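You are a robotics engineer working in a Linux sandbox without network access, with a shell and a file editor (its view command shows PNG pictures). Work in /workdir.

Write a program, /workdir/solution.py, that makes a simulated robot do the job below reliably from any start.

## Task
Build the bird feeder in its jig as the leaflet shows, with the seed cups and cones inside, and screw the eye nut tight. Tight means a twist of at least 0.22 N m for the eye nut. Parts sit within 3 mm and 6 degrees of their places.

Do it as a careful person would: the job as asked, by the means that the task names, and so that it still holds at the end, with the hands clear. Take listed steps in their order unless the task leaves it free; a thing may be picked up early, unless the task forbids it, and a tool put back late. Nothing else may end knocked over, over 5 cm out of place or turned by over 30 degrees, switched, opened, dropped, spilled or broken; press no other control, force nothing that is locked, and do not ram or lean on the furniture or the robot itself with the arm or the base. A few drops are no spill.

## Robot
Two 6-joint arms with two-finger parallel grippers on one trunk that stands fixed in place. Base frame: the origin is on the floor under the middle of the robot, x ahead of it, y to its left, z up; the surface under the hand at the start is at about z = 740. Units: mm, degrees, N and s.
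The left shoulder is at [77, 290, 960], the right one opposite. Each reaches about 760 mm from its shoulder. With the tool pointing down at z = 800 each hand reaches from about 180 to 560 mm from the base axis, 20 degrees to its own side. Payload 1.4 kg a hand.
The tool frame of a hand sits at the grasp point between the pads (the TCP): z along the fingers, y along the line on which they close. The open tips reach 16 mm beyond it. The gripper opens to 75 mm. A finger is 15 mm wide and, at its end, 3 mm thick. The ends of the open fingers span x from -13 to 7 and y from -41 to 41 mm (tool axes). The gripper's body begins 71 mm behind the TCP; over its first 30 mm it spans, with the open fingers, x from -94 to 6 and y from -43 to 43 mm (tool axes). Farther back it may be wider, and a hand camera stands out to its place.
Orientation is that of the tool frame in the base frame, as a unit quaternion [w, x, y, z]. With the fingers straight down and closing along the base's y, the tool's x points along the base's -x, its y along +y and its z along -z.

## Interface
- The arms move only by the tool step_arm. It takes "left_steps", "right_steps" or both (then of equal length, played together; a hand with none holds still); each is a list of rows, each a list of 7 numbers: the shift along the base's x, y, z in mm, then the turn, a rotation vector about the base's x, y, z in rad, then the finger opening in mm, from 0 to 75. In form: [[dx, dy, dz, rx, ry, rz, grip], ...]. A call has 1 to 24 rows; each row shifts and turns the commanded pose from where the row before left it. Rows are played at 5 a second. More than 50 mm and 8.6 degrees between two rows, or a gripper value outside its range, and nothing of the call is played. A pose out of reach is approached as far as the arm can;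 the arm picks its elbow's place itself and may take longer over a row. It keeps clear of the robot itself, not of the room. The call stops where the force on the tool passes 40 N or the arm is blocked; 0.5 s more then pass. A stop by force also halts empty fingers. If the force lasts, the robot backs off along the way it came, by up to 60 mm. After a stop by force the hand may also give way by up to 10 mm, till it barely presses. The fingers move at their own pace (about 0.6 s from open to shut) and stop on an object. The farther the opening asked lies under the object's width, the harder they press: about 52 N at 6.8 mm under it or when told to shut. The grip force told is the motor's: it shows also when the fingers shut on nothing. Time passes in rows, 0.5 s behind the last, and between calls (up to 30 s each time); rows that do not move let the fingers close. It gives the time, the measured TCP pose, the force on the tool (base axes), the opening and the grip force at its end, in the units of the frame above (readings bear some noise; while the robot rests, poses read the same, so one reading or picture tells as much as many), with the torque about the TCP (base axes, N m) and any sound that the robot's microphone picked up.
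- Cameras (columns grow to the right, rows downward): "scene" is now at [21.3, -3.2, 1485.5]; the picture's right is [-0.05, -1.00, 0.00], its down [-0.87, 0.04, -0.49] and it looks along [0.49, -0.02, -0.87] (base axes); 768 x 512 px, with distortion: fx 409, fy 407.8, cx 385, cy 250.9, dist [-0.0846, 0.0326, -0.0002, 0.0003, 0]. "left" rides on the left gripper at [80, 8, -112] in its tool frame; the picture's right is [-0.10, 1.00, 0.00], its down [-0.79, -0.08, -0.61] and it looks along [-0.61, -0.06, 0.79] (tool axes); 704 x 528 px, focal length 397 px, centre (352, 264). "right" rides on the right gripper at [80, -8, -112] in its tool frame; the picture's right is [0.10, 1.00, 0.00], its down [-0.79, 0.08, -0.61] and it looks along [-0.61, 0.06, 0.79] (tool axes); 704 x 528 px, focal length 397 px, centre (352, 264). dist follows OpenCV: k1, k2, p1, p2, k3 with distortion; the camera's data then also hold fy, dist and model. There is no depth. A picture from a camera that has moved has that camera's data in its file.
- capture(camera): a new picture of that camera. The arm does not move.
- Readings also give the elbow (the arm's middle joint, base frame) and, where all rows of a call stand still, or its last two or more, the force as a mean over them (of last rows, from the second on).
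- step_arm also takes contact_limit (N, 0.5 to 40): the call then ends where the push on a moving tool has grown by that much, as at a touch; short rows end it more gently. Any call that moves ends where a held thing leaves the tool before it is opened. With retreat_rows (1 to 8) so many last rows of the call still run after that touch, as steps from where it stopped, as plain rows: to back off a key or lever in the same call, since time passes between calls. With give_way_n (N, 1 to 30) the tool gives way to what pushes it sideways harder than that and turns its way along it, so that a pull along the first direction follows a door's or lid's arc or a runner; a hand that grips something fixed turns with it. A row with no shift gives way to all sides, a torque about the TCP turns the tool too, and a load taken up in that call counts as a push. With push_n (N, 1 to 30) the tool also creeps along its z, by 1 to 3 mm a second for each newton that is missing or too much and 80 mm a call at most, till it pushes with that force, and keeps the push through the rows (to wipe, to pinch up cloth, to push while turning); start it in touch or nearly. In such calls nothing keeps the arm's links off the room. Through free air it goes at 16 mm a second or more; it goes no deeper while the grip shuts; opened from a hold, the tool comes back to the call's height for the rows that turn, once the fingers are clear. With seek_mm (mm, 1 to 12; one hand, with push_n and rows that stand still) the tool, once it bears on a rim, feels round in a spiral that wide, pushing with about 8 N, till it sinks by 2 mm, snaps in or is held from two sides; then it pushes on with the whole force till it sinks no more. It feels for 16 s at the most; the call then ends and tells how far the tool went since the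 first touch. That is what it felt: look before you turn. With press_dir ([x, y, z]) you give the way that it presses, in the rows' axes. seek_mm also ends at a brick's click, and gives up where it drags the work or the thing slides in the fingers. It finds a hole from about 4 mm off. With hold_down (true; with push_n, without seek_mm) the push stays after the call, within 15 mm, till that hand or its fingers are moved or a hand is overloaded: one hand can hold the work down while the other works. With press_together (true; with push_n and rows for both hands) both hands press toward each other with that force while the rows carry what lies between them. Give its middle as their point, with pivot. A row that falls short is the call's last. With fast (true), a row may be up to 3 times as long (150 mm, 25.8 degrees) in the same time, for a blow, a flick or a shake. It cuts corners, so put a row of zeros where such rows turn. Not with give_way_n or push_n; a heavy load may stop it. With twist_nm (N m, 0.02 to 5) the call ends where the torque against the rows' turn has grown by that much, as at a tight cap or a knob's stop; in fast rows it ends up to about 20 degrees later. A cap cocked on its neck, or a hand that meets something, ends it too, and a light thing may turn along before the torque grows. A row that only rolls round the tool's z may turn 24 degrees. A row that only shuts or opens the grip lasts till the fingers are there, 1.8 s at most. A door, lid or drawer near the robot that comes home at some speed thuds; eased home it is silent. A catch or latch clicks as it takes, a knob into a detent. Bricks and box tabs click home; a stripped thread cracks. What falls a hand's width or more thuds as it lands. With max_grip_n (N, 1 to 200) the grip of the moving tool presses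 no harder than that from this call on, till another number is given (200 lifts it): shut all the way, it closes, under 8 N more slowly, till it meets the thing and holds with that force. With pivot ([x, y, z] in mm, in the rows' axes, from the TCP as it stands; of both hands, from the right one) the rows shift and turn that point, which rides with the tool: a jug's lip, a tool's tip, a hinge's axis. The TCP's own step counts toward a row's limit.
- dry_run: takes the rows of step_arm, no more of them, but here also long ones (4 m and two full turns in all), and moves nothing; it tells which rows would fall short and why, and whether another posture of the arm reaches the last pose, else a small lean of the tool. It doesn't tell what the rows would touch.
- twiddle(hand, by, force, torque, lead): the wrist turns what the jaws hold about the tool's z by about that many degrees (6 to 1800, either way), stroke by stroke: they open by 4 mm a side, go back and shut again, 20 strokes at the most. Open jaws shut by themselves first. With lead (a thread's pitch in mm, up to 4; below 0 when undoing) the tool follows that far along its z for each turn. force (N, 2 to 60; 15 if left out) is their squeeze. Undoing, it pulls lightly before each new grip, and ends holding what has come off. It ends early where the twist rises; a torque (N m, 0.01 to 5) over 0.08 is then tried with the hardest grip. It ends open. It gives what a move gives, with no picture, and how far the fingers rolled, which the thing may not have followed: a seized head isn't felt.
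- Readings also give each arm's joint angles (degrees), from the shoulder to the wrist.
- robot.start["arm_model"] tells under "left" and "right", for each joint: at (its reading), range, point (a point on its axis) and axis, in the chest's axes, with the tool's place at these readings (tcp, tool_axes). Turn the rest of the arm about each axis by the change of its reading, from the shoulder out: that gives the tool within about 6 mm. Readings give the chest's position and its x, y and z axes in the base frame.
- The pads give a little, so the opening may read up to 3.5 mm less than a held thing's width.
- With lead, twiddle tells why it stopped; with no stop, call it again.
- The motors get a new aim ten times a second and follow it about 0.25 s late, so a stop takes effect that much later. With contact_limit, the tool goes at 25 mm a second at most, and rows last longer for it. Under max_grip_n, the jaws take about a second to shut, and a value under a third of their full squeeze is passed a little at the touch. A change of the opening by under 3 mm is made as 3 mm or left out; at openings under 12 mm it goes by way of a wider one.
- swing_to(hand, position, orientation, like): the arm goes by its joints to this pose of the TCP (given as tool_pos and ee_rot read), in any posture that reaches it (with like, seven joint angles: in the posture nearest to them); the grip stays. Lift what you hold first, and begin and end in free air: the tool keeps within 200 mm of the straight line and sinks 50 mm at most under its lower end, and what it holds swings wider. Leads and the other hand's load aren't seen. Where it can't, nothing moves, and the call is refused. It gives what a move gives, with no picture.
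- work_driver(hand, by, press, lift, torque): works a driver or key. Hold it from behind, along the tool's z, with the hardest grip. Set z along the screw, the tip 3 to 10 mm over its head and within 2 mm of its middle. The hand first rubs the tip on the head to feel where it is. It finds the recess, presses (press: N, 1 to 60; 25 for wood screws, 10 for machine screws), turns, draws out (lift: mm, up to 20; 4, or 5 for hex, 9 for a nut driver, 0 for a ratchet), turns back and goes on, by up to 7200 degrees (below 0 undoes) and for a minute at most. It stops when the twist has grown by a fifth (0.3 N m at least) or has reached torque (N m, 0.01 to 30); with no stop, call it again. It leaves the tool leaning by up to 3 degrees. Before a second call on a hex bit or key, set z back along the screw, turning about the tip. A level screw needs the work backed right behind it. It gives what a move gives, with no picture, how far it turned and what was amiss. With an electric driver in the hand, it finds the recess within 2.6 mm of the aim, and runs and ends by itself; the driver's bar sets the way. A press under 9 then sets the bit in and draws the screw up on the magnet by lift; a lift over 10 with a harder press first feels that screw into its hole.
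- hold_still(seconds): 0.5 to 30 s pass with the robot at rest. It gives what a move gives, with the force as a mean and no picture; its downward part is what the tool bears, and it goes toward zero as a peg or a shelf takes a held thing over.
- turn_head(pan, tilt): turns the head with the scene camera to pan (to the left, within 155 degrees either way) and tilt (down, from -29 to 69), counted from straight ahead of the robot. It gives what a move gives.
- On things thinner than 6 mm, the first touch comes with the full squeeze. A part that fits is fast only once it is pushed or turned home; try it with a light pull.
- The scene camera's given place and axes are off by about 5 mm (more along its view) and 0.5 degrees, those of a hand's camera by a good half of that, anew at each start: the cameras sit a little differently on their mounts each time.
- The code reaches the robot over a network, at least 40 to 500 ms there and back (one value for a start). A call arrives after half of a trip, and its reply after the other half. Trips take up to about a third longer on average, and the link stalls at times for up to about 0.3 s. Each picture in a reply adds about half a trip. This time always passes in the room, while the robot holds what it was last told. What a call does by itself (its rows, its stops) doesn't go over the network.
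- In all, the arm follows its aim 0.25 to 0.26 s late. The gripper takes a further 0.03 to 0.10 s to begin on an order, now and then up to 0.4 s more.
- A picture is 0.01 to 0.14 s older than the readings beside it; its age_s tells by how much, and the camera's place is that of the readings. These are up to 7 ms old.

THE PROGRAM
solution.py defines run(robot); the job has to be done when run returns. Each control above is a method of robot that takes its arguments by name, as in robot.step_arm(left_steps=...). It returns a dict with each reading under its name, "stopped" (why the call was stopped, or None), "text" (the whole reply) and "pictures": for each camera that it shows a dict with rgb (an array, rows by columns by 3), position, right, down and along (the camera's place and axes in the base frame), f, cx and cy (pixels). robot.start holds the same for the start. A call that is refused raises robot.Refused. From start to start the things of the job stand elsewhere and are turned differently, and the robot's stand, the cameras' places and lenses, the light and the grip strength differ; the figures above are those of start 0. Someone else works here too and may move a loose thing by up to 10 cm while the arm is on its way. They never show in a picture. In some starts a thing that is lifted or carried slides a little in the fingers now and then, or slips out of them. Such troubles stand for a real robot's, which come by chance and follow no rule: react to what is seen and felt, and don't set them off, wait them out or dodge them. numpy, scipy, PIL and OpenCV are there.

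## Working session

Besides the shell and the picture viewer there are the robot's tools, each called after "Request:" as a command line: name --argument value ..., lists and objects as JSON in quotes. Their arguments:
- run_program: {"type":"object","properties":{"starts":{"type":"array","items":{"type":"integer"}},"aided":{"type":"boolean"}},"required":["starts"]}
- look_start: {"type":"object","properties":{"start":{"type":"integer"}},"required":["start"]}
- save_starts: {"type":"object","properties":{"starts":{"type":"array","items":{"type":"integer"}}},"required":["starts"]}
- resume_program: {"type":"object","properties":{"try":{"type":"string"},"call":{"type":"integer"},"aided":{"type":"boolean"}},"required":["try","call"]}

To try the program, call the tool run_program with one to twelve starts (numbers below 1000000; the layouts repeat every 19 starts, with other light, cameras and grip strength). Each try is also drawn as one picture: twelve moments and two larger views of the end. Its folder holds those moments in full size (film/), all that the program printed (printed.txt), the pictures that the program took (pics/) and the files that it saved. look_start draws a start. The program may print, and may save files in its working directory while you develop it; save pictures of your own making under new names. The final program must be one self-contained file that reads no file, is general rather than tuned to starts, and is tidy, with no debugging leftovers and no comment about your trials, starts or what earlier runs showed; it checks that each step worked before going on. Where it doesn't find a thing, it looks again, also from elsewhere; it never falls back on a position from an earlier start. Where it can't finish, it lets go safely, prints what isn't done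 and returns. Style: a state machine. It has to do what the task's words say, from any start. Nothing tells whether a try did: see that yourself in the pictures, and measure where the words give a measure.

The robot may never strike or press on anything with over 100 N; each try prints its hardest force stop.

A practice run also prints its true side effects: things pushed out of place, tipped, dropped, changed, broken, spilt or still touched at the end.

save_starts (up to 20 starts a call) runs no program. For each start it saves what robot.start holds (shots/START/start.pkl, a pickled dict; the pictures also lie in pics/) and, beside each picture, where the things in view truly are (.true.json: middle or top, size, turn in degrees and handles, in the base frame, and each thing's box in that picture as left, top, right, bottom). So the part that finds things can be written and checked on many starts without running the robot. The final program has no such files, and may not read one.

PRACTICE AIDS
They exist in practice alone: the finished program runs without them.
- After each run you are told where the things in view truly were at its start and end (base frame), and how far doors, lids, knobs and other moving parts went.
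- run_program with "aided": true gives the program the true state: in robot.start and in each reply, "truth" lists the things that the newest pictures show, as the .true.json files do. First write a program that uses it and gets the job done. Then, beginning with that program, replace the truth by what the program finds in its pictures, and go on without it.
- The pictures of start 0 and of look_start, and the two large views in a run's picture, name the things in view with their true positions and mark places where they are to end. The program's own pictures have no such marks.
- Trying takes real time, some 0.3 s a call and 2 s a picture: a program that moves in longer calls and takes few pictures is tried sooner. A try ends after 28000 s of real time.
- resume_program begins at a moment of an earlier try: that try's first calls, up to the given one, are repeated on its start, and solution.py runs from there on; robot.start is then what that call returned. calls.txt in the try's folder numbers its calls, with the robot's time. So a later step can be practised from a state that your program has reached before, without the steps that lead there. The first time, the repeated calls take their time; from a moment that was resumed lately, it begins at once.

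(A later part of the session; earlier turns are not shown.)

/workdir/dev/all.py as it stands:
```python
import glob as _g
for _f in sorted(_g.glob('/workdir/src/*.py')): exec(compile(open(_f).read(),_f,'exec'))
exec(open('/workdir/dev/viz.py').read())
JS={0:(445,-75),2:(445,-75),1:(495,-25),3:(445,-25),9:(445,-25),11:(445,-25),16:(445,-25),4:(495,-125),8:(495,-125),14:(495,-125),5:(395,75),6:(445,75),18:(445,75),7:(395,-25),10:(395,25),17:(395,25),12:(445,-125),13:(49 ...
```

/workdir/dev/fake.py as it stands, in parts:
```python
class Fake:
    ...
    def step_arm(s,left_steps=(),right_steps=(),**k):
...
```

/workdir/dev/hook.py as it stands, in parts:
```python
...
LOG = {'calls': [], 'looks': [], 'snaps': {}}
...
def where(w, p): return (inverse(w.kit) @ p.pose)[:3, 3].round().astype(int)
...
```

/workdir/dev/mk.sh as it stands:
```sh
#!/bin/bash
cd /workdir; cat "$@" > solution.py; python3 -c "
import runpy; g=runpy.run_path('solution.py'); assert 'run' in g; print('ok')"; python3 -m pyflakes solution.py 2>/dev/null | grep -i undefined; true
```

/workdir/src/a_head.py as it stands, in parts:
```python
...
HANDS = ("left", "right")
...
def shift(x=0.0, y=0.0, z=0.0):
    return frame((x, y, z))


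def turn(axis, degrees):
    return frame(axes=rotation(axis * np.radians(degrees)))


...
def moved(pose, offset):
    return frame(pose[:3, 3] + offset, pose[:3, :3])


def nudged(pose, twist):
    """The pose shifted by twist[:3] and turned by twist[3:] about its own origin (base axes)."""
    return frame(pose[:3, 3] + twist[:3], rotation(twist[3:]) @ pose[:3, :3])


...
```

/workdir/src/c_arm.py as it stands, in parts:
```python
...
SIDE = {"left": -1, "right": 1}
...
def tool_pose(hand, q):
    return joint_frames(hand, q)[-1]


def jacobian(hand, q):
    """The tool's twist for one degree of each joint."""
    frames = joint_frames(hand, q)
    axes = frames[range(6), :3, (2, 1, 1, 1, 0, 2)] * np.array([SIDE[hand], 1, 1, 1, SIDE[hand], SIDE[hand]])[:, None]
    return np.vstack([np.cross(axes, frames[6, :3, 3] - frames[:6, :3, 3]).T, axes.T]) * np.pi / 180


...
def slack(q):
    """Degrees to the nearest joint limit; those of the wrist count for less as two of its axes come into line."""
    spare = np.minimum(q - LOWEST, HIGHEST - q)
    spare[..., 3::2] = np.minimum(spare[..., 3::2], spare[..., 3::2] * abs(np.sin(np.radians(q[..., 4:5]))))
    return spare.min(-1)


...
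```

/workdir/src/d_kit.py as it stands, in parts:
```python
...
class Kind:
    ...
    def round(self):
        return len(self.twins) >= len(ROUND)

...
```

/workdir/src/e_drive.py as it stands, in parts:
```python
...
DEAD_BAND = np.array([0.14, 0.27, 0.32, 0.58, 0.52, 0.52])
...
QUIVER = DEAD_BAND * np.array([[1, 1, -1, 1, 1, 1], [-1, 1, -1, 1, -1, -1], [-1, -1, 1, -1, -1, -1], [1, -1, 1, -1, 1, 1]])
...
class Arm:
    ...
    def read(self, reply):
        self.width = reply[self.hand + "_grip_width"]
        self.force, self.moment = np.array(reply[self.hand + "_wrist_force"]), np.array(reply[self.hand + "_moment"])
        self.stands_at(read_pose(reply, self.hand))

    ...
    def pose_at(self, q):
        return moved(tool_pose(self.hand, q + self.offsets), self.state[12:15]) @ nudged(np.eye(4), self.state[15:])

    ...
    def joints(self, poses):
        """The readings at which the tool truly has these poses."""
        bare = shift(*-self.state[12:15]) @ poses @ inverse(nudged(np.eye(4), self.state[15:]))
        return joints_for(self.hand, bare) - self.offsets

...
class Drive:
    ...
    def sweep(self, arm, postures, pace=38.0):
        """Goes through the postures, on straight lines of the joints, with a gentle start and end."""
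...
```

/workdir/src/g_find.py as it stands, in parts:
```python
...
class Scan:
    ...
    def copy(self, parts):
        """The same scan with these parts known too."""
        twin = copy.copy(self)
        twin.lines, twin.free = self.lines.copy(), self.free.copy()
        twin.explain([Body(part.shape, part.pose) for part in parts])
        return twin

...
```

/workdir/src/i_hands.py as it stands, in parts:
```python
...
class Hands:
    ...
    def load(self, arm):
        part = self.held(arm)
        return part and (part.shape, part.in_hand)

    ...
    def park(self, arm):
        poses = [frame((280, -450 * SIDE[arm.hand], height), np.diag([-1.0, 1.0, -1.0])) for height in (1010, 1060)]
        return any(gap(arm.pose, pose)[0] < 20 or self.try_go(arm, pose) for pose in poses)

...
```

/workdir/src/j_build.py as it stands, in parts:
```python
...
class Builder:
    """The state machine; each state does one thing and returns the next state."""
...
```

```bash
cd /workdir; head -c 7000 runs/022_start77/printed.txt; cat dev/viz.py | head -40; cat dev/plot.py | tail -15
```

```text
      look l#18 d5.1/3.4
      look l#20 d1.6/0.2
      look r#22 d4.6/2.7
      look r#24 d1.6/0.3
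   survey [('board', 5.7, -19, 452, -34, 2), ('d cup', 5.6, -123, 3, -29, 1), ('pacer', 5.5, -46, -392, -25, 1), (' beam', 4.1, 41, -358, -8, 1), ('cone', 4.0, -67, -187, -30, 2), ('d cup', 3.3, -145, 398, -31, 3), ('cone', 3.2, -155, 77, -30, 2), ('e nut', 2.9, 27, -447, -25, 98)] missing [] 11s
   == take perch [-128  142  -17] for 0 call 24 cost 4.8 right g [ -0.2  -0.  -12.6] z [ 0.6 -0.  -0.8] [ 0.6 -0.  -0.8] stop 0 sl 43  1s
      look r#27 d6.5/0.8 | [ 0.1 -0.1  0.7  0.8  1.4  0.2] s0.84
      look r#29 d1.0/0.4 | [-1.  -0.1  0.6  0.8  0.6  0.1] s0.76
   shut [ 0.5 -1.2  0.2  0.2  0.2 -0.1] 8.8 10 [-0.8  0.3 -0.1]
      look r#34 d2.1/0.4 | [-2.3 -2.1 -0.4  1.   0.6  0.5] s0.74
   -- fit perch [-130  141   14] for 0 call 34 cost 1.2 right g [ 3.   0.6 11.6] z [ 0.5  0.  -0.8] [ 0.6 -0.  -0.8] stop 0 sl 41  0s
      look r#37 d1.6/0.2 l#38 d6.9/1.0 | [ 1.9  0.5  0.2  0.2 -1.6  0. ] s0.66
      look r#40 d0.9/0.2 l#41 d0.6/0.2 | [ 0.4 -0.7 -0.3 -0.6 -0.6 -0.3] s0.75
   hover [ -2.2   0.3 -23.5] tilt [ 0.   0.  -0.1] F [2.8 2.  0.5]
   hover [ -1.1   0.7 -23.5] tilt [0.1 0.  0.1] F [ 3.1  1.9 -0.2]
   hover [  0.3   0.2 -24.3] tilt [0.  0.1 0. ] F [ 1.9  1.9 -0.6]
   down  [  1.5   1.  -19.6] tilt [-0.3 -0.6 -0.2] F [2.  0.3 0.1]
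      look r#46 d1.7/0.3 l#47 d1.1/0.1 | [ 0.5 -1.2 -0.3 -0.8  0.2  0. ] s0.80
   seen  [  1.4  -0.2 -20. ] tilt [-0.3 -0.5  0.5] F [2.  0.3 0.1]
      look r#49 d0.8/0.3 l#50 d0.5/0.1 | [-1.1  1.3 -0.5 -1.2 -0.3  1.9] s0.74
   hover [  0.4  -0.6 -25. ] tilt [-0.1 -0.  -0.5] F [ 2.   1.  -0.9]
   down  [ -0.2   0.5 -17.5] tilt [-0.  -0.3 -0.5] F [4.4 1.8 0.9]
      look r#53 d1.6/0.2 l#54 d0.4/0.1 | [ 1.3 -1.8 -0.3  0.7  0.7 -1.7] s0.77
   seen  [  0.   -0.4 -18.7] tilt [-1.7  0.4 -1.2] F [4.4 1.8 0.9]
   push 0 [-0.3  0.4 -5. ] tilt [-0.2 -0.2 -0.1] F [-1.  -0.8 -0.8]
   push 0 [0.4 0.4 0.9] tilt [-0.  -0.2 -0.2] F [-3.3 -2.4 -0.9]
      look r#60 d1.2/0.4 l#61 d0.3/0.2 | [ 0.1 -0.3 -1.1 -0.8  2.4  0.3] s0.88
   END   [ 0.6 -0.1  0.8] tilt [0.3 2.2 0.6] F [-0.4 -0.4 -0.3]
A perch is in.
   == take perch [-128  184  -17] for 1 call 62 cost 6.4 left g [ 3.2  0.  10.9] z [ 0.6 -0.  -0.8] [ 0.6 -0.  -0.8] stop 0 sl 37  1s
      look l#65 d1.7/0.1 | [ 0.3 -0.1  0.5 -1.2  1.  -0.2] s0.76
      look l#67 d1.0/0.1 | [ 0.2  0.1 -0.1 -0.7 -0.   0. ] s0.74
   shut [ 0.2 -0.4  0.1  0.1  0.   0.1] 8.8 10 [-0.3 -0.6 -0.6]
      look l#72 d0.5/0.2 | [-2.4 -0.3 -0.9 -1.6  3.2 -0.8] s0.78
   -- fit perch [-127  184   14] for 1 call 72 cost 7.5 left g [ 4.6 -0.3 11.7] z [ 0.6 -0.  -0.8] [ 0.7  0.  -0.7] stop 13 sl 34  0s
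      look l#77 d5.1/0.3 r#78 d2.4/0.5 | [ 0.9  1.4 -4.3  0.4 -3.6  0.5] s0.69
      look l#80 d1.6/0.2 r#81 d0.6/0.2 | [-3.6 -1.1 -0.8 -0.1 -0.5 -0.4] s0.77
   hover [  3.4  -0.3 -28.3] tilt [ 0.2 -0.4  0.4] F [-0.4  0.2  0.3]
   hover [ -0.9   1.1 -23.9] tilt [ 0.   0.3 -0.2] F [ 2.8 -0.6  0.5]
   hover [ -2.2   0.9 -22.3] tilt [-0.   0.5 -0.3] F [0.3 0.1 0.2]
   down  [  0.1  -0.9 -18.9] tilt [-0.  -0.7  0.1] F [-1.4  2.2 -0.4]
      look l#86 d3.0/0.5 r#87 d0.9/0.2 | [ 1.7  2.2 -2.5 -0.2  0.5  0.9] s0.79
   seen  [ -2.    0.8 -20.4] tilt [ 0.9 -0.2  0.3] F [-1.4  2.2 -0.4]
      look l#89 d1.7/0.2 r#90 d0.5/0.2 | [-0.8 -1.3 -1.3  0.3 -0.2 -0.6] s0.80
   hover [  3.3  -1.4 -26.2] tilt [ 0.  -0.3  0.5] F [ 0.4 -0.4  1.3]
   hover [ -1.5   0.  -24. ] tilt [-0.1  0.2  0.3] F [-2.3  1.1 -0.6]
   hover [  1.4  -1.3 -26.2] tilt [-0.1 -0.2  0.6] F [-3.3  1.7 -0.1]
   down  [ -1.   -1.2 -19.6] tilt [ 0.3 -0.8  0.4] F [ 5.7 -2.3 -0.6]
      look l#95 d2.2/0.1 r#96 d0.9/0.2 | [ 1.2  0.5 -2.1  0.3  0.7  1.2] s0.81
   seen  [ -2.7  -1.4 -20.7] tilt [ 1.5 -0.2  0.1] F [ 5.7 -2.3 -0.6]
      look l#98 d1.5/0.2 r#99 d0.7/0.3 | [-1.2 -1.5 -0.2  0.  -0.5 -1.6] s0.76
   hover [  1.2  -1.  -25.6] tilt [-0.1 -0.2  0.3] F [-4.2  3.1  0.6]
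   hover [ -1.5  -0.2 -23.6] tilt [ 0.3  0.2 -0.1] F [ 3.  -1.4 -0.1]
   hover [  1.6  -1.6 -26.4] tilt [-0.1 -0.2  0.3] F [-3.1  1.5  0.4]
   down  [ -1.7  -0.6 -18.9] tilt [ 0.2 -0.4  0.1] F [-0.4  0.3 -0.1]
      look l#104 d2.7/0.3 r#105 d0.6/0.2 | [ 1.8  2.2 -1.8  0.4  0.5  1.7] s0.80
   seen  [ -3.2   0.6 -20.6] tilt [ 1.9  0.1 -0.4] F [-0.4  0.3 -0.1]
      look l#107 d1.6/0.2 r#108 d0.6/0.2 | [-1.3 -1.7 -0.8 -0.1 -0.4 -1.9] s0.81
   hover [  1.4  -1.  -23.5] tilt [-0.3  0.3 -1.5] F [-2.   1.5  0.4]
   down  [  0.6  -1.3 -18.8] tilt [ 0.3 -0.5 -1.3] F [ 3.6 -2.   1.5]
      look l#111 d1.9/0.3 r#112 d0.7/0.2 | [ 1.4  1.1 -2.   0.1  0.8  1.8] s0.81
   seen  [ -0.9  -1.2 -20.1] tilt [ 2.   0.3 -1.4] F [ 3.6 -2.   1.5]
      look l#114 d1.5/0.2 r#115 d0.8/0.2 | [-0.9 -1.6 -0.7  0.4 -0.6 -1.7] s0.78
   hover [  3.9  -4.8 -27.2] tilt [-0.2 -0.6  0.2] F [-3.   3.2  0.1]
   hover [ -2.1   0.5 -22. ] tilt [ 0.2  0.6 -0.7] F [ 0.9  0.6 -0.9]
   hover [  2.1  -2.5 -25.9] tilt [ 0.1 -0.2 -0.3] F [-2.7  1.2  0.8]
   down  [  0.5  -2.4 -18. ] tilt [ 0.  -0.5 -0.3] F [ 4.  -2.3  0.5]
      look l#120 d3.0/0.3 r#121 d0.7/0.2 | [ 2.9  2.2 -0.7  0.1  0.3  1.1] s0.74
   seen  [ -0.   -0.8 -20.8] tilt [ 1.2 -0.2 -0.4] F [ 4.  -2.3  0.5]
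      look l#123 d1.5/0.1 r#124 d0.6/0.2 | [-1.7 -1.7 -1.9  0.7 -1.3 -1.5] s0.79
   hover [  0.2  -1.  -25.1] tilt [ 0.  -0.2  0.3] F [-2.4  1.7 -0.8]
   hover [ -1.7  -0.1 -24. ] tilt [-0.1  0.1  0.3] F [-1.8  0.3 -0.1]
   down  [ -1.8  -1.6 -20.1] tilt [ 0.1 -0.5  0.6] F [-0.9  0.9 -0.3]
      look l#128 d1.1/0.2 r#129 d0.6/0.2 | [-0.1  0.4 -1.4 -0.3  1.1  0.4] s0.82
   seen  [ -2.6  -1.5 -20. ] tilt [0.6 0.6 0.9] F [-0.9  0.9 -0.3]
      look l#131 d1.1/0.1 r#132 d0.6/0.2 | [-0.2 -0.8 -0.7  0.2  0.4  0.8] s0.80
   hover [  1.2  -1.9 -26.8] tilt [-0.1 -0.3  0. ] F [-3.2  1.7 -0.4]
   hover [ -1.1   0.3 -24.2] tilt [ 0.1  0.  -0.5] F [-1.1  1.7 -1.1]
   hover [  1.7  -1.1 -25.9] tilt [ 0.1 -0.2 -0.3] F [ 2.2 -1.4 -0.2]
   down  [  1.4   0.1 -19.2] tilt [ 0.2 -0.5 -0.3] F [-1.   0.1 -0.3]
      look l#137 d1.5/0.1 r#138 d0.7/0.2 | [ 1.2  0.6 -1.3 -0.2  0.4  0.7] s0.80
   seen  [  0.3   0.3 -20.3] tilt [ 0.9 -0.1 -0.1] F [-1.   0.1 -0.3]
      look l#140 d0.8/0.1 r#141 d0.6/0.2 | [-0.4 -0.6 -0.6  0.1 -0.3 -0.7] s0.80
   hover [  4.9  -2.1 -26.6] tilt [-0.2 -0.3 -0.5] F [-4.8  2.3  0.3]
   hover [  1.6  -1.4 -24.6] tilt [-0.   0.1 -0.9] F [ 0.7 -0.7  0.1]
   down  [  1.8  -0.5 -18.3] tilt [ 0.1 -0.4 -0.9] F [-1.9  1.8  0.1]
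      look l#145 d1.5/0.3 r#146 d0.6/0.2 | [ 1.2  1.1 -1.2 -0.3  0.5  1. ] s0.77
   seen  [  0.9   0.1 -19.5] tilt [ 1.1  0.1 -0.6] F [-1.9  1.8  0.1]
   push 0 [  1.6  -0.8 -14. ] tilt [ 0.2 -0.5 -0. ] F [-2.6  1.9 -1.3]
Trouble: the perch has slipped out.
      look l#159 d2.0/0.7
      look l#161 d2.1/0.3
      look r#163 d1.1/0.5
      look r#165 d0.5/0.1
   survey [('board', 5.7, -19, 452, -34, 2), ('d cup', 5.6, -123, 3, -29, 1), ('pacer', 5.5, -46, -392, -25, 1), (' beam', 4.1, 41, -358, -8, 1), ('cone', 4.0, -67, -187, -30, 2), ('d cup', 3.3, -145, 398, -31, 3), ('cone', 3.2, import json,glob,pickle,time,os,sys
np.set_printoptions(precision=2, suppress=True, linewidth=200)
def load(f):
    c=json.load(open(f[:-4]+'.json')); c['rgb']=cv2.imread(f)[...,::-1]; return c
def overlay(view,bodies,s=2,crop=None,traced=None,pitch=2,label=None):
    tr=Trace(view,bodies,traced,pitch)
    x0,y0,x1,y1=crop or (0,0,*view.size)
    im=view.rgb[y0:y1,x0:x1,::-1]; im=(im/np.percentile(im,99.5)).clip(0,1)**.8*255
    im=cv2.resize(im.astype(np.uint8),None,fx=s,fy=s,interpolation=cv2.INTER_CUBIC)
    for p in tr.pixels:
        q=((p-(x0,y0)+.5)*s-.5).round().astype(int)
        if 0<=q[0]<im.shape[1] and 0<=q[1]<im.shape[0]: im[q[1],q[0]]=(255,255,0)
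    if label: cv2.putText(im,label,(4,14),0,.5,(0,255,255),1)
    return im
def stack(ims,out='/workdir/pics/z.png',n=1):
    h=max(i.shape[0] for i in ims); w=max(i.shape[1] for i in ims)
    ims=[cv2.copyMakeBorder(i,0,(h-i.shape[0]) if n>1 else 0,0,w-i.shape[1],0) for i in ims]
    while len(ims)%n: ims.append(ims[0]*0)
    cv2.imwrite(out,np.vstack([np.hstack(ims[i:i+n]) for i in range(0,len(ims),n)]))
def run_log(d):
    L=pickle.load(open(d+'/log.pkl','rb')); fs=sorted(f for f in glob.glob(d+'/pics/*.png') if not os.path.basename(f).startswith('000'))
    fs.sort(key=lambda f:int(os.path.basename(f).split('_')[0]))
    L['pic']=dict(zip([c[0] for c in L['calls'] if c[1]=='capture'],fs)); return L
    f=lambda a,b:(int(8+(a-xl[0])/(xl[1]-xl[0])*(W-16)),int(H-8-(b-yl[0])/(yl[1]-yl[0])*(H-16)))
    cv2.line(im,f(0,yl[0]),f(0,yl[1]),(200,200,200)); cv2.line(im,f(xl[0],0),f(xl[1],0),(200,200,200))
    cols=[(200,0,0),(0,0,220),(0,150,0),(0,150,220),(180,0,180),(120,120,0)]
    for i,(a,b) in enumerate(zip(x,y)): cv2.circle(im,f(a,np.clip(b,*yl)),2,cols[int(c[i])%6] if c is not None else cols[0],-1)
    cv2.putText(im,'%s x[%.2f,%.2f] y[%.1f,%.1f]'%(label,*xl,*yl),(3,12),0,.38,(0,0,0),1); cv2.rectangle(im,(0,0),(W-1,H-1),(0,0,0))
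    return im
MASSES=[(1,(0,0,130),.8),(2,(-20,0,130),.6),(3,(-20,0,50),.35),(4,(0,0,0),.35),(5,(0,0,60),.7),(5,(110,0,50),.1)]
def joint_axes(hand,q):
    F=joint_frames(hand,q); return F,F[range(6),:3,(2,1,1,1,0,2)]*np.array([SIDE[hand],1,1,1,SIDE[hand],SIDE[hand]])[:,None]
def gravity(hand,q):
    F,ax=joint_axes(hand,q); t=np.zeros(6)
    for link,p,m in MASSES:
        c=apply(F[link],np.array(p,float))
        for j in range(link+1): t[j]+=ax[j]@np.cross(c-F[j,:3,3],(0,0,-9.81*m))/1000
    return t
```

```bash
cd /workdir; cat > dev/x12.py <<'EOF'
def main(robot):
    b = Builder(robot); d = b.drive; arms = d.arms
    rng = np.random.default_rng(int(abs(robot.start['left_tool_pos'][0]) * 1000))
    OUT = LOG['exp'] = []
    def both_play(tag, paths, **extra):
        steps = {}
        n = max(len(p) for p in paths)
        for a, p in zip(arms, paths):
            p = list(p) + [p[-1]] * (n - len(p))
            c = [tool_pose(a.hand, q) for q in (a.aim, *p)]
            steps[a.hand + '_steps'] = [[*map(float, t), 20.0] for t in map(twist_between, c, c[1:])]
            a.aim = p[-1]
        r = robot.step_arm(**steps)
        for a in arms: a.read(r)
        OUT.append(dict(tag=tag, q=[a.q.copy() for a in arms], aim=[a.aim.copy() for a in arms], F=[a.force for a in arms], **extra))
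    for a in arms: b.hands.park(a)
    for rep in range(2):
        homes = []
        for a in arms:
            while True:
                x = rng.uniform(300, 570); lean = rng.uniform(0, 50)
                pose = shift(x, -SIDE[a.hand] * rng.uniform(400, 470), rng.uniform(850, 880)) @ turn(Z, rng.uniform(-30, 30)) @ turn(Y, 180 - lean) @ turn(X, rng.uniform(-15, 15))
                if rep == 0 and a.hand == 'left': q = np.array([5, 58, 48, 60, 95, 30.]) + rng.normal(0, 2, 6) * [1, .3, .3, 1, 1, 1]; q[0] = -20; pose = tool_pose(a.hand, q)
                if slack(a.joints(pose)) > 8: break
            hi = moved(pose, (950 - pose[2, 3]) * Z); print(a.hand, pose[:3, 3], a.joints(pose))
            d.sweep(a, [a.joints(moved(a.pose, (max(960 - a.pose[2, 3], 0)) * Z)), a.joints(hi), a.joints(pose)]); homes.append(a.joints(pose))
        # staircase
        both_play('pre', [[h - 2 * DEAD_BAND, h, h + 2 * DEAD_BAND, h + 3 * DEAD_BAND] for h in homes])
        for s in (-1, 1):
            for k in range(12): both_play('stair%d' % rep, [[a.aim + s * DEAD_BAND / 3] for a in arms])
        def jitter(a, h): return a.joints(nudged(a.pose_at(h), np.r_[rng.normal(0, 2, 3), np.radians(rng.normal(0, .3, 3))]))
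        std = np.r_[np.linspace(1.5, 1.2, 4), 1.1, 1.0, 0.9, 0.8, 0.7, 0.5, 0, 0]
        inphase = QUIVER * [1, 1, -1, 1, 1, 1]; quad = QUIVER.copy(); quad[:, 2] = np.roll(quad[:, 2], 1)
        slow = np.r_[np.linspace(1.7, 0.7, 20), 0, 0]; big = np.r_[np.linspace(2.4, 0.8, 12), 0.4, 0, 0]
        for name, sizes, Q in (('std', std, QUIVER), ('inphase', std, inphase), ('slow', slow, QUIVER), ('big', big, QUIVER)):
            for k in range(8):
                shares = np.minimum(np.arange(1, len(sizes) + 1) / 2, 1)[:, None]
                both_play('%s%d' % (name, rep), [a.aim + shares * (jitter(a, h) - a.aim) + sizes[:, None] * np.resize(Q, (len(sizes), 6)) for a, h in zip(arms, homes)])
        leads = [np.array([a.aim - a.q - DEAD_BAND, a.aim - a.q + DEAD_BAND]) for a in arms]
        def creep(tag, goals, rows):
            before = [a.q.copy() for a in arms]; paths = []
            for a, g, L in zip(arms, goals, leads):
                e = g - a.q; lead = np.where(abs(e) > 0.015, np.where(e > 0, L[1], L[0]), a.aim - g)
                paths.append([a.q + e * (k + 1) / rows + lead for k in range(rows)])
            both_play(tag, paths, goal=goals)
            for a, q, L, g in zip(arms, before, leads, goals):
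                m = a.q - q; lead = a.aim - a.q
                L[1] = np.where(m > 0.02, lead, np.maximum(L[1], lead)); L[0] = np.where(m < -0.02, lead, np.minimum(L[0], lead))
        for k in range(8):
            goals = [jitter(a, h) for a, h in zip(arms, homes)]
            for i in range(3): creep('creep%d_%d' % (i, rep), goals, 2)
            way = (-Z, -X)[k % 2]
            creep('down%d' % rep, [a.joints(moved(a.pose_at(g), 4 * way)) for a, g in zip(arms, goals)], 3)
EOF
dev/mk.sh src/*.py dev/hook.py dev/x12.py; python3 -c "
exec(open('dev/all.py').read())
print(tool_pose('left',np.array([-20,58,48,60,95,30.])), tool_pose('left',np.array([27,65,48,60,95,30.])))"
```

```text
ok
[[ -0.61  -0.77   0.2  548.74]
 [ -0.75   0.64   0.16 469.99]
 [ -0.25  -0.05  -0.97 846.51]
 [  0.     0.     0.     1.  ]] [[ -0.99  -0.06   0.15 502.  ]
 [ -0.06   1.     0.02  66.46]
 [ -0.15   0.01  -0.99 786.74]
 [  0.     0.     0.     1.  ]]
```

Request:
run_program --starts '[96,98,102,104]'

```text
start 96: the program ran to its end; ended at 361 s after 183 calls; force stops 0; side effects: none; picture: runs/023_start96/film.png
truly, at the start (base frame, mm): feeder gable middle [535.0, -175.0, 811.0], turned 0.0 degrees; feeder gable middle [535.0, -225.0, 811.0], turned 0.0 degrees; side rail middle [535.0, -280.0, 771.0], turned 0.0 degrees; side rail middle [535.0, -330.0, 771.0], turned 0.0 degrees; ridge beam middle [535.0, -383.0, 770.0], turned 0.0 degrees; roof slat middle [535.0, 117.0, 759.0], turned 0.0 degrees; roof slat middle [535.0, 177.0, 759.0], turned 0.0 degrees; roof slat middle [535.0, 237.0, 759.0], turned 0.0 degrees; roof slat middle [535.0, 297.0, 759.0], turned 0.0 degrees; ridge board middle [476.0, 427.0, 752.0], turned -146.0 degrees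; perch middle [367.0, 117.0, 761.0], turned -90.0 degrees; perch middle [367.0, 159.0, 761.0], turned -90.0 degrees; perch middle [367.0, 201.0, 761.0], turned -90.0 degrees; perch middle [367.0, 243.0, 761.0], turned -90.0 degrees; seed cup middle [372.0, -22.0, 768.0], turned -47.0 degrees; seeded cone middle [341.0, 52.0, 775.0], turned 55.0 degrees
truly, at the end (base frame, mm): feeder gable middle [535.0, -175.0, 811.0], turned 0.0 degrees; feeder gable middle [535.0, -225.0, 811.0], turned 0.0 degrees; side rail middle [535.0, -280.0, 771.0], turned 0.0 degrees; side rail middle [535.0, -330.0, 771.0], turned 0.0 degrees; ridge beam middle [535.0, -383.0, 770.0], turned 0.0 degrees; roof slat middle [535.0, 117.0, 759.0], turned 0.0 degrees; roof slat middle [535.0, 177.0, 759.0], turned 0.0 degrees; roof slat middle [535.0, 237.0, 759.0], turned 0.0 degrees; roof slat middle [535.0, 297.0, 759.0], turned 0.0 degrees; ridge board middle [476.0, 427.0, 752.0], turned -146.0 degrees; perch middle [367.0, 117.0, 761.0], turned -90.0 degrees; perch middle [367.0, 159.0, 761.0], turned -90.0 degrees; perch middle [367.0, 201.0, 761.0], turned -90.0 degrees; perch middle [367.0, 243.0, 761.0], turned -90.0 degrees; seed cup middle [372.0, -22.0, 768.0], turned -47.0 degrees; seeded cone middle [341.0, 52.0, 775.0], turned 55.0 degrees
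left [549.61 469.94 856.95] [-20.    56.69  48.19  60.13  94.71  29.25]
right [ 428.86 -429.76  877.32] [-15.67  31.68  87.    55.17  91.16 -29.89]
left [459.41 404.54 876.07] [-13.78  16.28 113.64  18.18  86.83 -20.75]
right [ 323.62 -422.77  877.02] [-18.   -10.57 143.3   13.14 103.44   4.53]
wall 170 {'step_arm': 169} cpu 1 MB 112

start 98: the program ran to its end; ended at 373 s after 184 calls; force stops 0; side effects: none; picture: runs/023_start98/film.png
truly, at the start (base frame, mm): feeder gable middle [485.0, -175.0, 811.0], turned 0.0 degrees; feeder gable middle [485.0, -225.0, 811.0], turned 0.0 degrees; side rail middle [485.0, -280.0, 771.0], turned 0.0 degrees; side rail middle [485.0, -330.0, 771.0], turned 0.0 degrees; ridge beam middle [465.0, -425.0, 760.0], turned 162.0 degrees; roof slat middle [485.0, 117.0, 759.0], turned 0.0 degrees; roof slat middle [485.0, 177.0, 759.0], turned 0.0 degrees; roof slat middle [485.0, 237.0, 759.0], turned 0.0 degrees; roof slat middle [485.0, 297.0, 759.0], turned 0.0 degrees; ridge board middle [518.0, 428.0, 753.0], turned 89.0 degrees; perch middle [317.0, 117.0, 761.0], turned -90.0 degrees; perch middle [317.0, 159.0, 761.0], turned -90.0 degrees; perch middle [317.0, 201.0, 761.0], turned -90.0 degrees; perch middle [317.0, 243.0, 761.0], turned -90.0 degrees; seed cup middle [444.0, 458.0, 760.0], turned 61.0 degrees; seeded cone middle [354.0, -159.0, 775.0], turned 61.0 degrees
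truly, at the end (base frame, mm): feeder gable middle [485.0, -175.0, 811.0], turned 0.0 degrees; feeder gable middle [485.0, -225.0, 811.0], turned 0.0 degrees; side rail middle [485.0, -280.0, 771.0], turned 0.0 degrees; side rail middle [485.0, -330.0, 771.0], turned 0.0 degrees; ridge beam middle [465.0, -425.0, 760.0], turned 162.0 degrees; roof slat middle [485.0, 117.0, 759.0], turned 0.0 degrees; roof slat middle [485.0, 177.0, 759.0], turned 0.0 degrees; roof slat middle [485.0, 237.0, 759.0], turned 0.0 degrees; roof slat middle [485.0, 297.0, 759.0], turned 0.0 degrees; ridge board middle [518.0, 428.0, 753.0], turned 89.0 degrees; perch middle [317.0, 117.0, 761.0], turned -90.0 degrees; perch middle [317.0, 159.0, 761.0], turned -90.0 degrees; perch middle [317.0, 201.0, 761.0], turned -90.0 degrees; perch middle [317.0, 243.0, 761.0], turned -90.0 degrees; seed cup middle [444.0, 458.0, 760.0], turned 61.0 degrees; seeded cone middle [354.0, -159.0, 775.0], turned 61.0 degrees
left [550.96 469.51 849.07] [-20.    57.9   47.69  59.66  93.92  27.09]
right [ 519.02 -413.37  875.08] [-17.94  38.18  78.22  43.42  74.05 -16.76]
left [333.05 426.28 867.38] [-32.73  -7.18 143.48  11.91  65.45 -43.79]
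right [ 407.38 -446.36  852.94] [-18.8   16.33 117.61  20.39 100.78   5.97]
wall 181 {'step_arm': 180} cpu 1 MB 112

start 102: the program ran to its end; ended at 376 s after 184 calls; force stops 0; side effects: none; picture: runs/023_start102/film.png
truly, at the start (base frame, mm): feeder gable middle [435.0, -175.0, 811.0], turned 0.0 degrees; feeder gable middle [435.0, -225.0, 811.0], turned 0.0 degrees; side rail middle [435.0, -280.0, 771.0], turned 0.0 degrees; side rail middle [435.0, -330.0, 771.0], turned 0.0 degrees; ridge beam middle [415.0, -430.0, 760.0], turned -28.0 degrees; roof slat middle [435.0, 117.0, 759.0], turned 0.0 degrees; roof slat middle [435.0, 177.0, 759.0], turned 0.0 degrees; roof slat middle [435.0, 237.0, 759.0], turned 0.0 degrees; roof slat middle [435.0, 297.0, 759.0], turned 0.0 degrees; ridge board middle [332.0, 449.0, 748.0], turned -178.0 degrees; perch middle [267.0, 117.0, 761.0], turned -90.0 degrees; perch middle [267.0, 159.0, 761.0], turned -90.0 degrees; perch middle [267.0, 201.0, 761.0], turned -90.0 degrees; perch middle [267.0, 243.0, 761.0], turned -90.0 degrees; seed cup middle [189.0, 348.0, 760.0], turned 17.0 degrees; seeded cone middle [207.0, -416.0, 775.0], turned 2.0 degrees
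truly, at the end (base frame, mm): feeder gable middle [435.0, -175.0, 811.0], turned 0.0 degrees; feeder gable middle [435.0, -225.0, 811.0], turned 0.0 degrees; side rail middle [435.0, -280.0, 771.0], turned 0.0 degrees; side rail middle [435.0, -330.0, 771.0], turned 0.0 degrees; ridge beam middle [415.0, -430.0, 760.0], turned -28.0 degrees; roof slat middle [435.0, 117.0, 759.0], turned 0.0 degrees; roof slat middle [435.0, 177.0, 759.0], turned 0.0 degrees; roof slat middle [435.0, 237.0, 759.0], turned 0.0 degrees; roof slat middle [435.0, 297.0, 759.0], turned 0.0 degrees; ridge board middle [332.0, 449.0, 748.0], turned -178.0 degrees; perch middle [267.0, 117.0, 761.0], turned -90.0 degrees; perch middle [267.0, 159.0, 761.0], turned -90.0 degrees; perch middle [267.0, 201.0, 761.0], turned -90.0 degrees; perch middle [267.0, 243.0, 761.0], turned -90.0 degrees; seed cup middle [189.0, 348.0, 760.0], turned 17.0 degrees; seeded cone middle [207.0, -416.0, 775.0], turned 2.0 degrees
left [545.23 481.25 849.07] [-20.    57.8   47.79  60.33  99.37  31.54]
right [ 332.96 -437.01  859.19] [-41.76  -0.89 142.33   8.88  52.85 -36.43]
left [480.15 400.82 851.75] [-15.58  23.72 108.74  18.2   77.4  -28.56]
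right [ 302.17 -400.51  856.54] [-28.93   9.37 123.66  41.88  78.19  -6.47]
wall 182 {'step_arm': 182} cpu 1 MB 112

start 104: the program ran to its end; ended at 387 s after 184 calls; force stops 0; side effects: none; picture: runs/023_start104/film.png
truly, at the start (base frame, mm): feeder gable middle [485.0, -175.0, 811.0], turned 0.0 degrees; feeder gable middle [485.0, -225.0, 811.0], turned 0.0 degrees; side rail middle [485.0, -280.0, 771.0], turned 0.0 degrees; side rail middle [485.0, -330.0, 771.0], turned 0.0 degrees; ridge beam middle [457.0, -431.0, 755.0], turned -114.0 degrees; roof slat middle [485.0, 117.0, 759.0], turned 0.0 degrees; roof slat middle [485.0, 177.0, 759.0], turned 0.0 degrees; roof slat middle [485.0, 237.0, 759.0], turned 0.0 degrees; roof slat middle [485.0, 297.0, 759.0], turned 0.0 degrees; ridge board middle [469.0, 421.0, 756.0], turned -144.0 degrees; perch middle [317.0, 117.0, 761.0], turned -90.0 degrees; perch middle [317.0, 159.0, 761.0], turned -90.0 degrees; perch middle [317.0, 201.0, 761.0], turned -90.0 degrees; perch middle [317.0, 243.0, 761.0], turned -90.0 degrees; seed cup middle [313.0, 76.0, 768.0], turned -147.0 degrees; seeded cone middle [343.0, -492.0, 767.0], turned -10.0 degrees
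truly, at the end (base frame, mm): feeder gable middle [485.0, -175.0, 811.0], turned 0.0 degrees; feeder gable middle [485.0, -225.0, 811.0], turned 0.0 degrees; side rail middle [485.0, -280.0, 771.0], turned 0.0 degrees; side rail middle [485.0, -330.0, 771.0], turned 0.0 degrees; ridge beam middle [457.0, -431.0, 755.0], turned -114.0 degrees; roof slat middle [485.0, 117.0, 759.0], turned 0.0 degrees; roof slat middle [485.0, 177.0, 759.0], turned 0.0 degrees; roof slat middle [485.0, 237.0, 759.0], turned 0.0 degrees; roof slat middle [485.0, 297.0, 759.0], turned 0.0 degrees; ridge board middle [469.0, 421.0, 756.0], turned -144.0 degrees; perch middle [317.0, 117.0, 761.0], turned -90.0 degrees; perch middle [317.0, 159.0, 761.0], turned -90.0 degrees; perch middle [317.0, 201.0, 761.0], turned -90.0 degrees; perch middle [317.0, 243.0, 761.0], turned -90.0 degrees; seed cup middle [313.0, 76.0, 768.0], turned -147.0 degrees; seeded cone middle [343.0, -492.0, 767.0], turned -10.0 degrees
left [557.89 469.64 840.77] [-20.    58.79  48.    57.88  94.42  32.71]
right [ 427.28 -462.04  854.63] [-26.96  11.49 132.35  -8.01  80.25  -8.08]
left [425.59 405.76 862.49] [-22.04  11.22 125.3    9.54  77.17   2.93]
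right [ 541.91 -469.31  867.16] [-27.22  34.7   94.23  12.84  59.88 -20.86]
wall 186 {'step_arm': 185} cpu 1 MB 112
```

```bash
cd /workdir; cat > dev/t36.py <<'EOF'
exec(open('/workdir/dev/all.py').read())
for d in sys.argv[1:]:
    E=pickle.load(open(d+'/log.pkl','rb'))['exp']
    for rep in '01':
      for k,hand in enumerate(HANDS):
        st=[e for e in E if e['tag']=='stair'+rep]; q=st[0]['q'][k]; J=jacobian(hand,q)[:3]
        lead=np.array([e['aim'][k]-e['q'][k] for e in st]); band=(lead[-2:].mean(0)-lead[10:12].mean(0))/2
        txt='%s %s q%s band %s'%(d[-3:],hand[0],q.round().astype(int),(band/DEAD_BAND).round(1))
        for name in ('std','inphase','slow','big'):
            r=np.array([J@(e['q'][k]-e['aim'][k]) for e in E if e['tag']==name+rep]); txt+=' %s %.2f'%(name,np.linalg.norm(r.std(0,ddof=1)))
        for name in ('creep0_','creep1_','creep2_','down'):
            r=np.array([J@(e['q'][k]-e['goal'][k]) for e in E if e['tag']==name+rep]); txt+=' %s %.2f'%(name[-2:],np.sqrt((r**2).sum(1).mean()))
        print(txt)
E=pickle.load(open(sys.argv[1]+'/log.pkl','rb'))['exp']
for e in E[:25]: print(e['tag'],(e['aim'][0]-e['q'][0]).round(2),(e['q'][0]-E[0]['q'][0]).round(2),e['F'][0])
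EOF
python3 dev/t36.py runs/023_*
```

```text
102 l q[-20  59  47  63 100  33] band [ 0.9  1.7 -1.7  1.5  1.   1.2] std 1.13 inphase 1.98 slow 1.54 big 2.13 0_ 4.21 1_ 3.03 2_ 3.71 wn 3.95
102 r q[-41   0 143  11  54 -36] band [0.1 0.7 0.1 0.8 1.  0.9] std 0.46 inphase 1.04 slow 0.87 big 0.94 0_ 1.62 1_ 1.80 2_ 1.28 wn 1.87
102 l q[-15  24 110  19  79 -27] band [0.1 0.7 0.2 0.9 0.8 1. ] std 0.65 inphase 0.91 slow 1.47 big 1.01 0_ 2.85 1_ 1.58 2_ 2.03 wn 2.05
102 r q[-29  10 124  43  79  -6] band [0.2 0.1 0.3 0.6 1.  1.2] std 0.64 inphase 1.06 slow 0.93 big 0.96 0_ 1.83 1_ 1.41 2_ 1.25 wn 1.54
104 l q[-20  59  49  59  96  34] band [ 0.8  1.2 -0.3  0.9  0.9  1.1] std 2.49 inphase 1.82 slow 2.63 big 2.20 0_ 4.57 1_ 3.81 2_ 2.67 wn 2.98
104 r q[-27  12 133  -7  82  -7] band [1.2 0.7 0.3 1.  1.1 1.1] std 0.72 inphase 1.23 slow 1.17 big 0.76 0_ 2.19 1_ 1.12 2_ 1.62 wn 2.15
104 l q[-22  12 126  11  78   4] band [ 1.5  0.7 -0.1  1.1  1.2  1.2] std 1.35 inphase 1.43 slow 1.05 big 0.81 0_ 2.28 1_ 1.28 2_ 1.30 wn 1.65
104 r q[-27  36  95  15  61 -20] band [ 0.9  1.3 -0.8  1.3  1.1  0.8] std 1.75 inphase 1.41 slow 0.98 big 1.14 0_ 2.93 1_ 1.63 2_ 1.89 wn 1.18
t96 l q[-20  57  49  61  96  30] band [ 0.3  1.2 -0.2  0.8  0.8  0.9] std 2.05 inphase 2.19 slow 2.28 big 2.93 0_ 3.85 1_ 2.91 2_ 2.47 wn 4.16
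t96 r q[-15  32  88  57  92 -29] band [-0.2  0.6  0.2  0.5  0.6  0.9] std 1.20 inphase 1.11 slow 0.90 big 0.75 0_ 1.55 1_ 1.24 2_ 2.00 wn 1.52
t96 l q[-13  17 115  19  88 -19] band [ 1.1  1.4 -0.7  1.4  1.2  0.9] std 1.65 inphase 1.17 slow 1.28 big 1.29 0_ 2.46 1_ 1.87 2_ 1.57 wn 2.68
t96 r q[-18  -9 144  14 104   6] band [ 0.3  0.5 -0.1  0.8  0.8  0.8] std 1.05 inphase 1.15 slow 0.64 big 1.06 0_ 2.70 1_ 1.59 2_ 1.34 wn 1.80
t98 l q[-20  59  48  61  95  28] band [0.9 0.4 1.1 0.6 1.3 1.3] std 2.88 inphase 1.60 slow 2.45 big 1.67 0_ 3.89 1_ 2.56 2_ 4.99 wn 2.51
t98 r q[-18  39  79  45  75 -16] band [0.9 0.8 0.1 0.5 1.2 1.2] std 1.19 inphase 1.18 slow 1.53 big 1.20 0_ 2.18 1_ 1.62 2_ 1.50 wn 1.70
t98 l q[-32  -6 144  13  67 -43] band [ 0.7 -0.1  0.4  0.9  1.3  0.9] std 0.98 inphase 0.94 slow 0.75 big 1.22 0_ 2.48 1_ 1.32 2_ 1.98 wn 1.59
t98 r q[-18  17 118  22 102   7] band [-0.1  1.1 -0.5  1.4  0.8  0.7] std 1.20 inphase 0.95 slow 1.06 big 0.87 0_ 3.16 1_ 1.42 2_ 1.14 wn 1.81
pre [ 0.16 -0.12  0.83  0.11  0.63  0.8 ] [0. 0. 0. 0. 0. 0.] [0.  0.5 1.6]
stair0 [ 0.01 -0.5   1.41 -0.77  0.32  0.25] [ 0.1   0.29 -0.69  0.69  0.13  0.37] [-3.1 -1.3 -0.2]
stair0 [ 0.02 -0.23  0.32 -0.68  0.19  0.1 ] [ 0.05 -0.07  0.29  0.4   0.09  0.36] [-0.7 -0.2 -0.7]
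stair0 [ 0.   -0.28 -0.03 -0.67 -0.09 -0.04] [ 0.02 -0.11  0.53  0.2   0.2   0.32] [4.2 1.  0. ]
stair0 [-0.07 -0.4   0.93 -0.62 -0.19 -0.18] [ 0.05 -0.08 -0.53 -0.04  0.12  0.29] [-2.2 -0.8 -0.1]
stair0 [ 0.01 -0.48  0.77 -0.87 -0.34 -0.39] [-0.08 -0.09 -0.48  0.01  0.1   0.32] [-2.2  0.  -0.8]
stair0 [ 0.04 -0.4   0.11 -0.52 -0.28 -0.5 ] [-0.16 -0.26  0.08 -0.53 -0.13  0.25] [3.1 1.5 0.5]
stair0 [-0.05 -0.74  1.28 -0.81 -0.46 -0.69] [-0.11 -0.02 -1.2  -0.43 -0.13  0.27] [-3.1 -1.1 -0.4]
stair0 [-0.07 -0.63  0.39 -0.86 -0.52 -0.42] [-0.14 -0.21 -0.42 -0.58 -0.24 -0.17] [ 2.2  0.2 -0.3]
stair0 [ 0.01 -0.32  0.01 -0.66 -0.49 -0.49] [-0.27 -0.61 -0.14 -0.97 -0.44 -0.27] [4.4 1.6 0.2]
stair0 [-0.05 -0.68  1.4  -1.11 -0.4  -0.41] [-0.26 -0.34 -1.64 -0.72 -0.71 -0.52] [-2.2 -1.1 -0.6]
stair0 [-0.07 -0.65  0.68 -1.02 -0.52 -0.43] [-0.28 -0.46 -1.03 -0.99 -0.75 -0.67] [ 2.1  1.9 -0.6]
stair0 [-0.08 -0.71  1.06 -1.13 -0.42 -0.71] [-0.32 -0.49 -1.51 -1.08 -1.03 -0.57] [-2.  -0.7 -0.8]
stair0 [-0.01 -0.33 -0.1  -0.42 -0.29 -0.39] [-0.34 -0.79 -0.24 -1.59 -0.98 -0.72] [4.2 1.6 0.2]
stair0 [ 0.07 -0.06 -0.43 -0.07  0.01 -0.21] [-0.37 -0.96  0.19 -1.75 -1.11 -0.72] [ 2.6  0.1 -0.6]
stair0 [ 0.08 -0.07  0.17  0.06  0.14 -0.04] [-0.33 -0.86 -0.31 -1.69 -1.08 -0.72] [-2.7 -0.8 -1. ]
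stair0 [ 0.    0.21 -0.33  0.42  0.2   0.01] [-0.21 -1.05  0.31 -1.86 -0.95 -0.59] [1.3 1.3 0.6]
stair0 [0.1  0.03 0.01 0.3  0.43 0.24] [-0.26 -0.79  0.07 -1.54 -1.01 -0.66] [0.8 1.  0.5]
stair0 [0.03 0.1  0.2  0.4  0.24 0.45] [-0.15 -0.76 -0.02 -1.44 -0.65 -0.69] [-2.3 -0.5  0. ]
stair0 [0.03 0.01 0.4  0.3  0.21 0.56] [-0.1  -0.58 -0.11 -1.16 -0.45 -0.63] [-3.7 -1.6 -0.8]
stair0 [ 0.15 -0.01  0.44  0.31  0.31  0.68] [-0.17 -0.48 -0.04 -0.98 -0.38 -0.58] [ 0.1 -1.   0.7]
stair0 [ 0.12  0.07 -0.01  0.38  0.44  0.87] [-0.09 -0.46  0.52 -0.85 -0.33 -0.59] [1.2 0.3 0.4]
stair0 [ 0.11  0.22 -0.13  0.67  0.43  0.49] [-0.04 -0.52  0.74 -0.95 -0.15 -0.03] [1.4 0.6 0.6]
stair0 [0.16 0.1  0.11 0.46 0.54 0.63] [-0.04 -0.32  0.61 -0.55 -0.08 -0.  ] [0.5 0.5 0.6]
stair0 [ 0.19  0.4  -0.53  0.83  0.64  0.81] [-0.02 -0.53  1.35 -0.72 -0.02 -0.01] [1.  1.  1.4]
```

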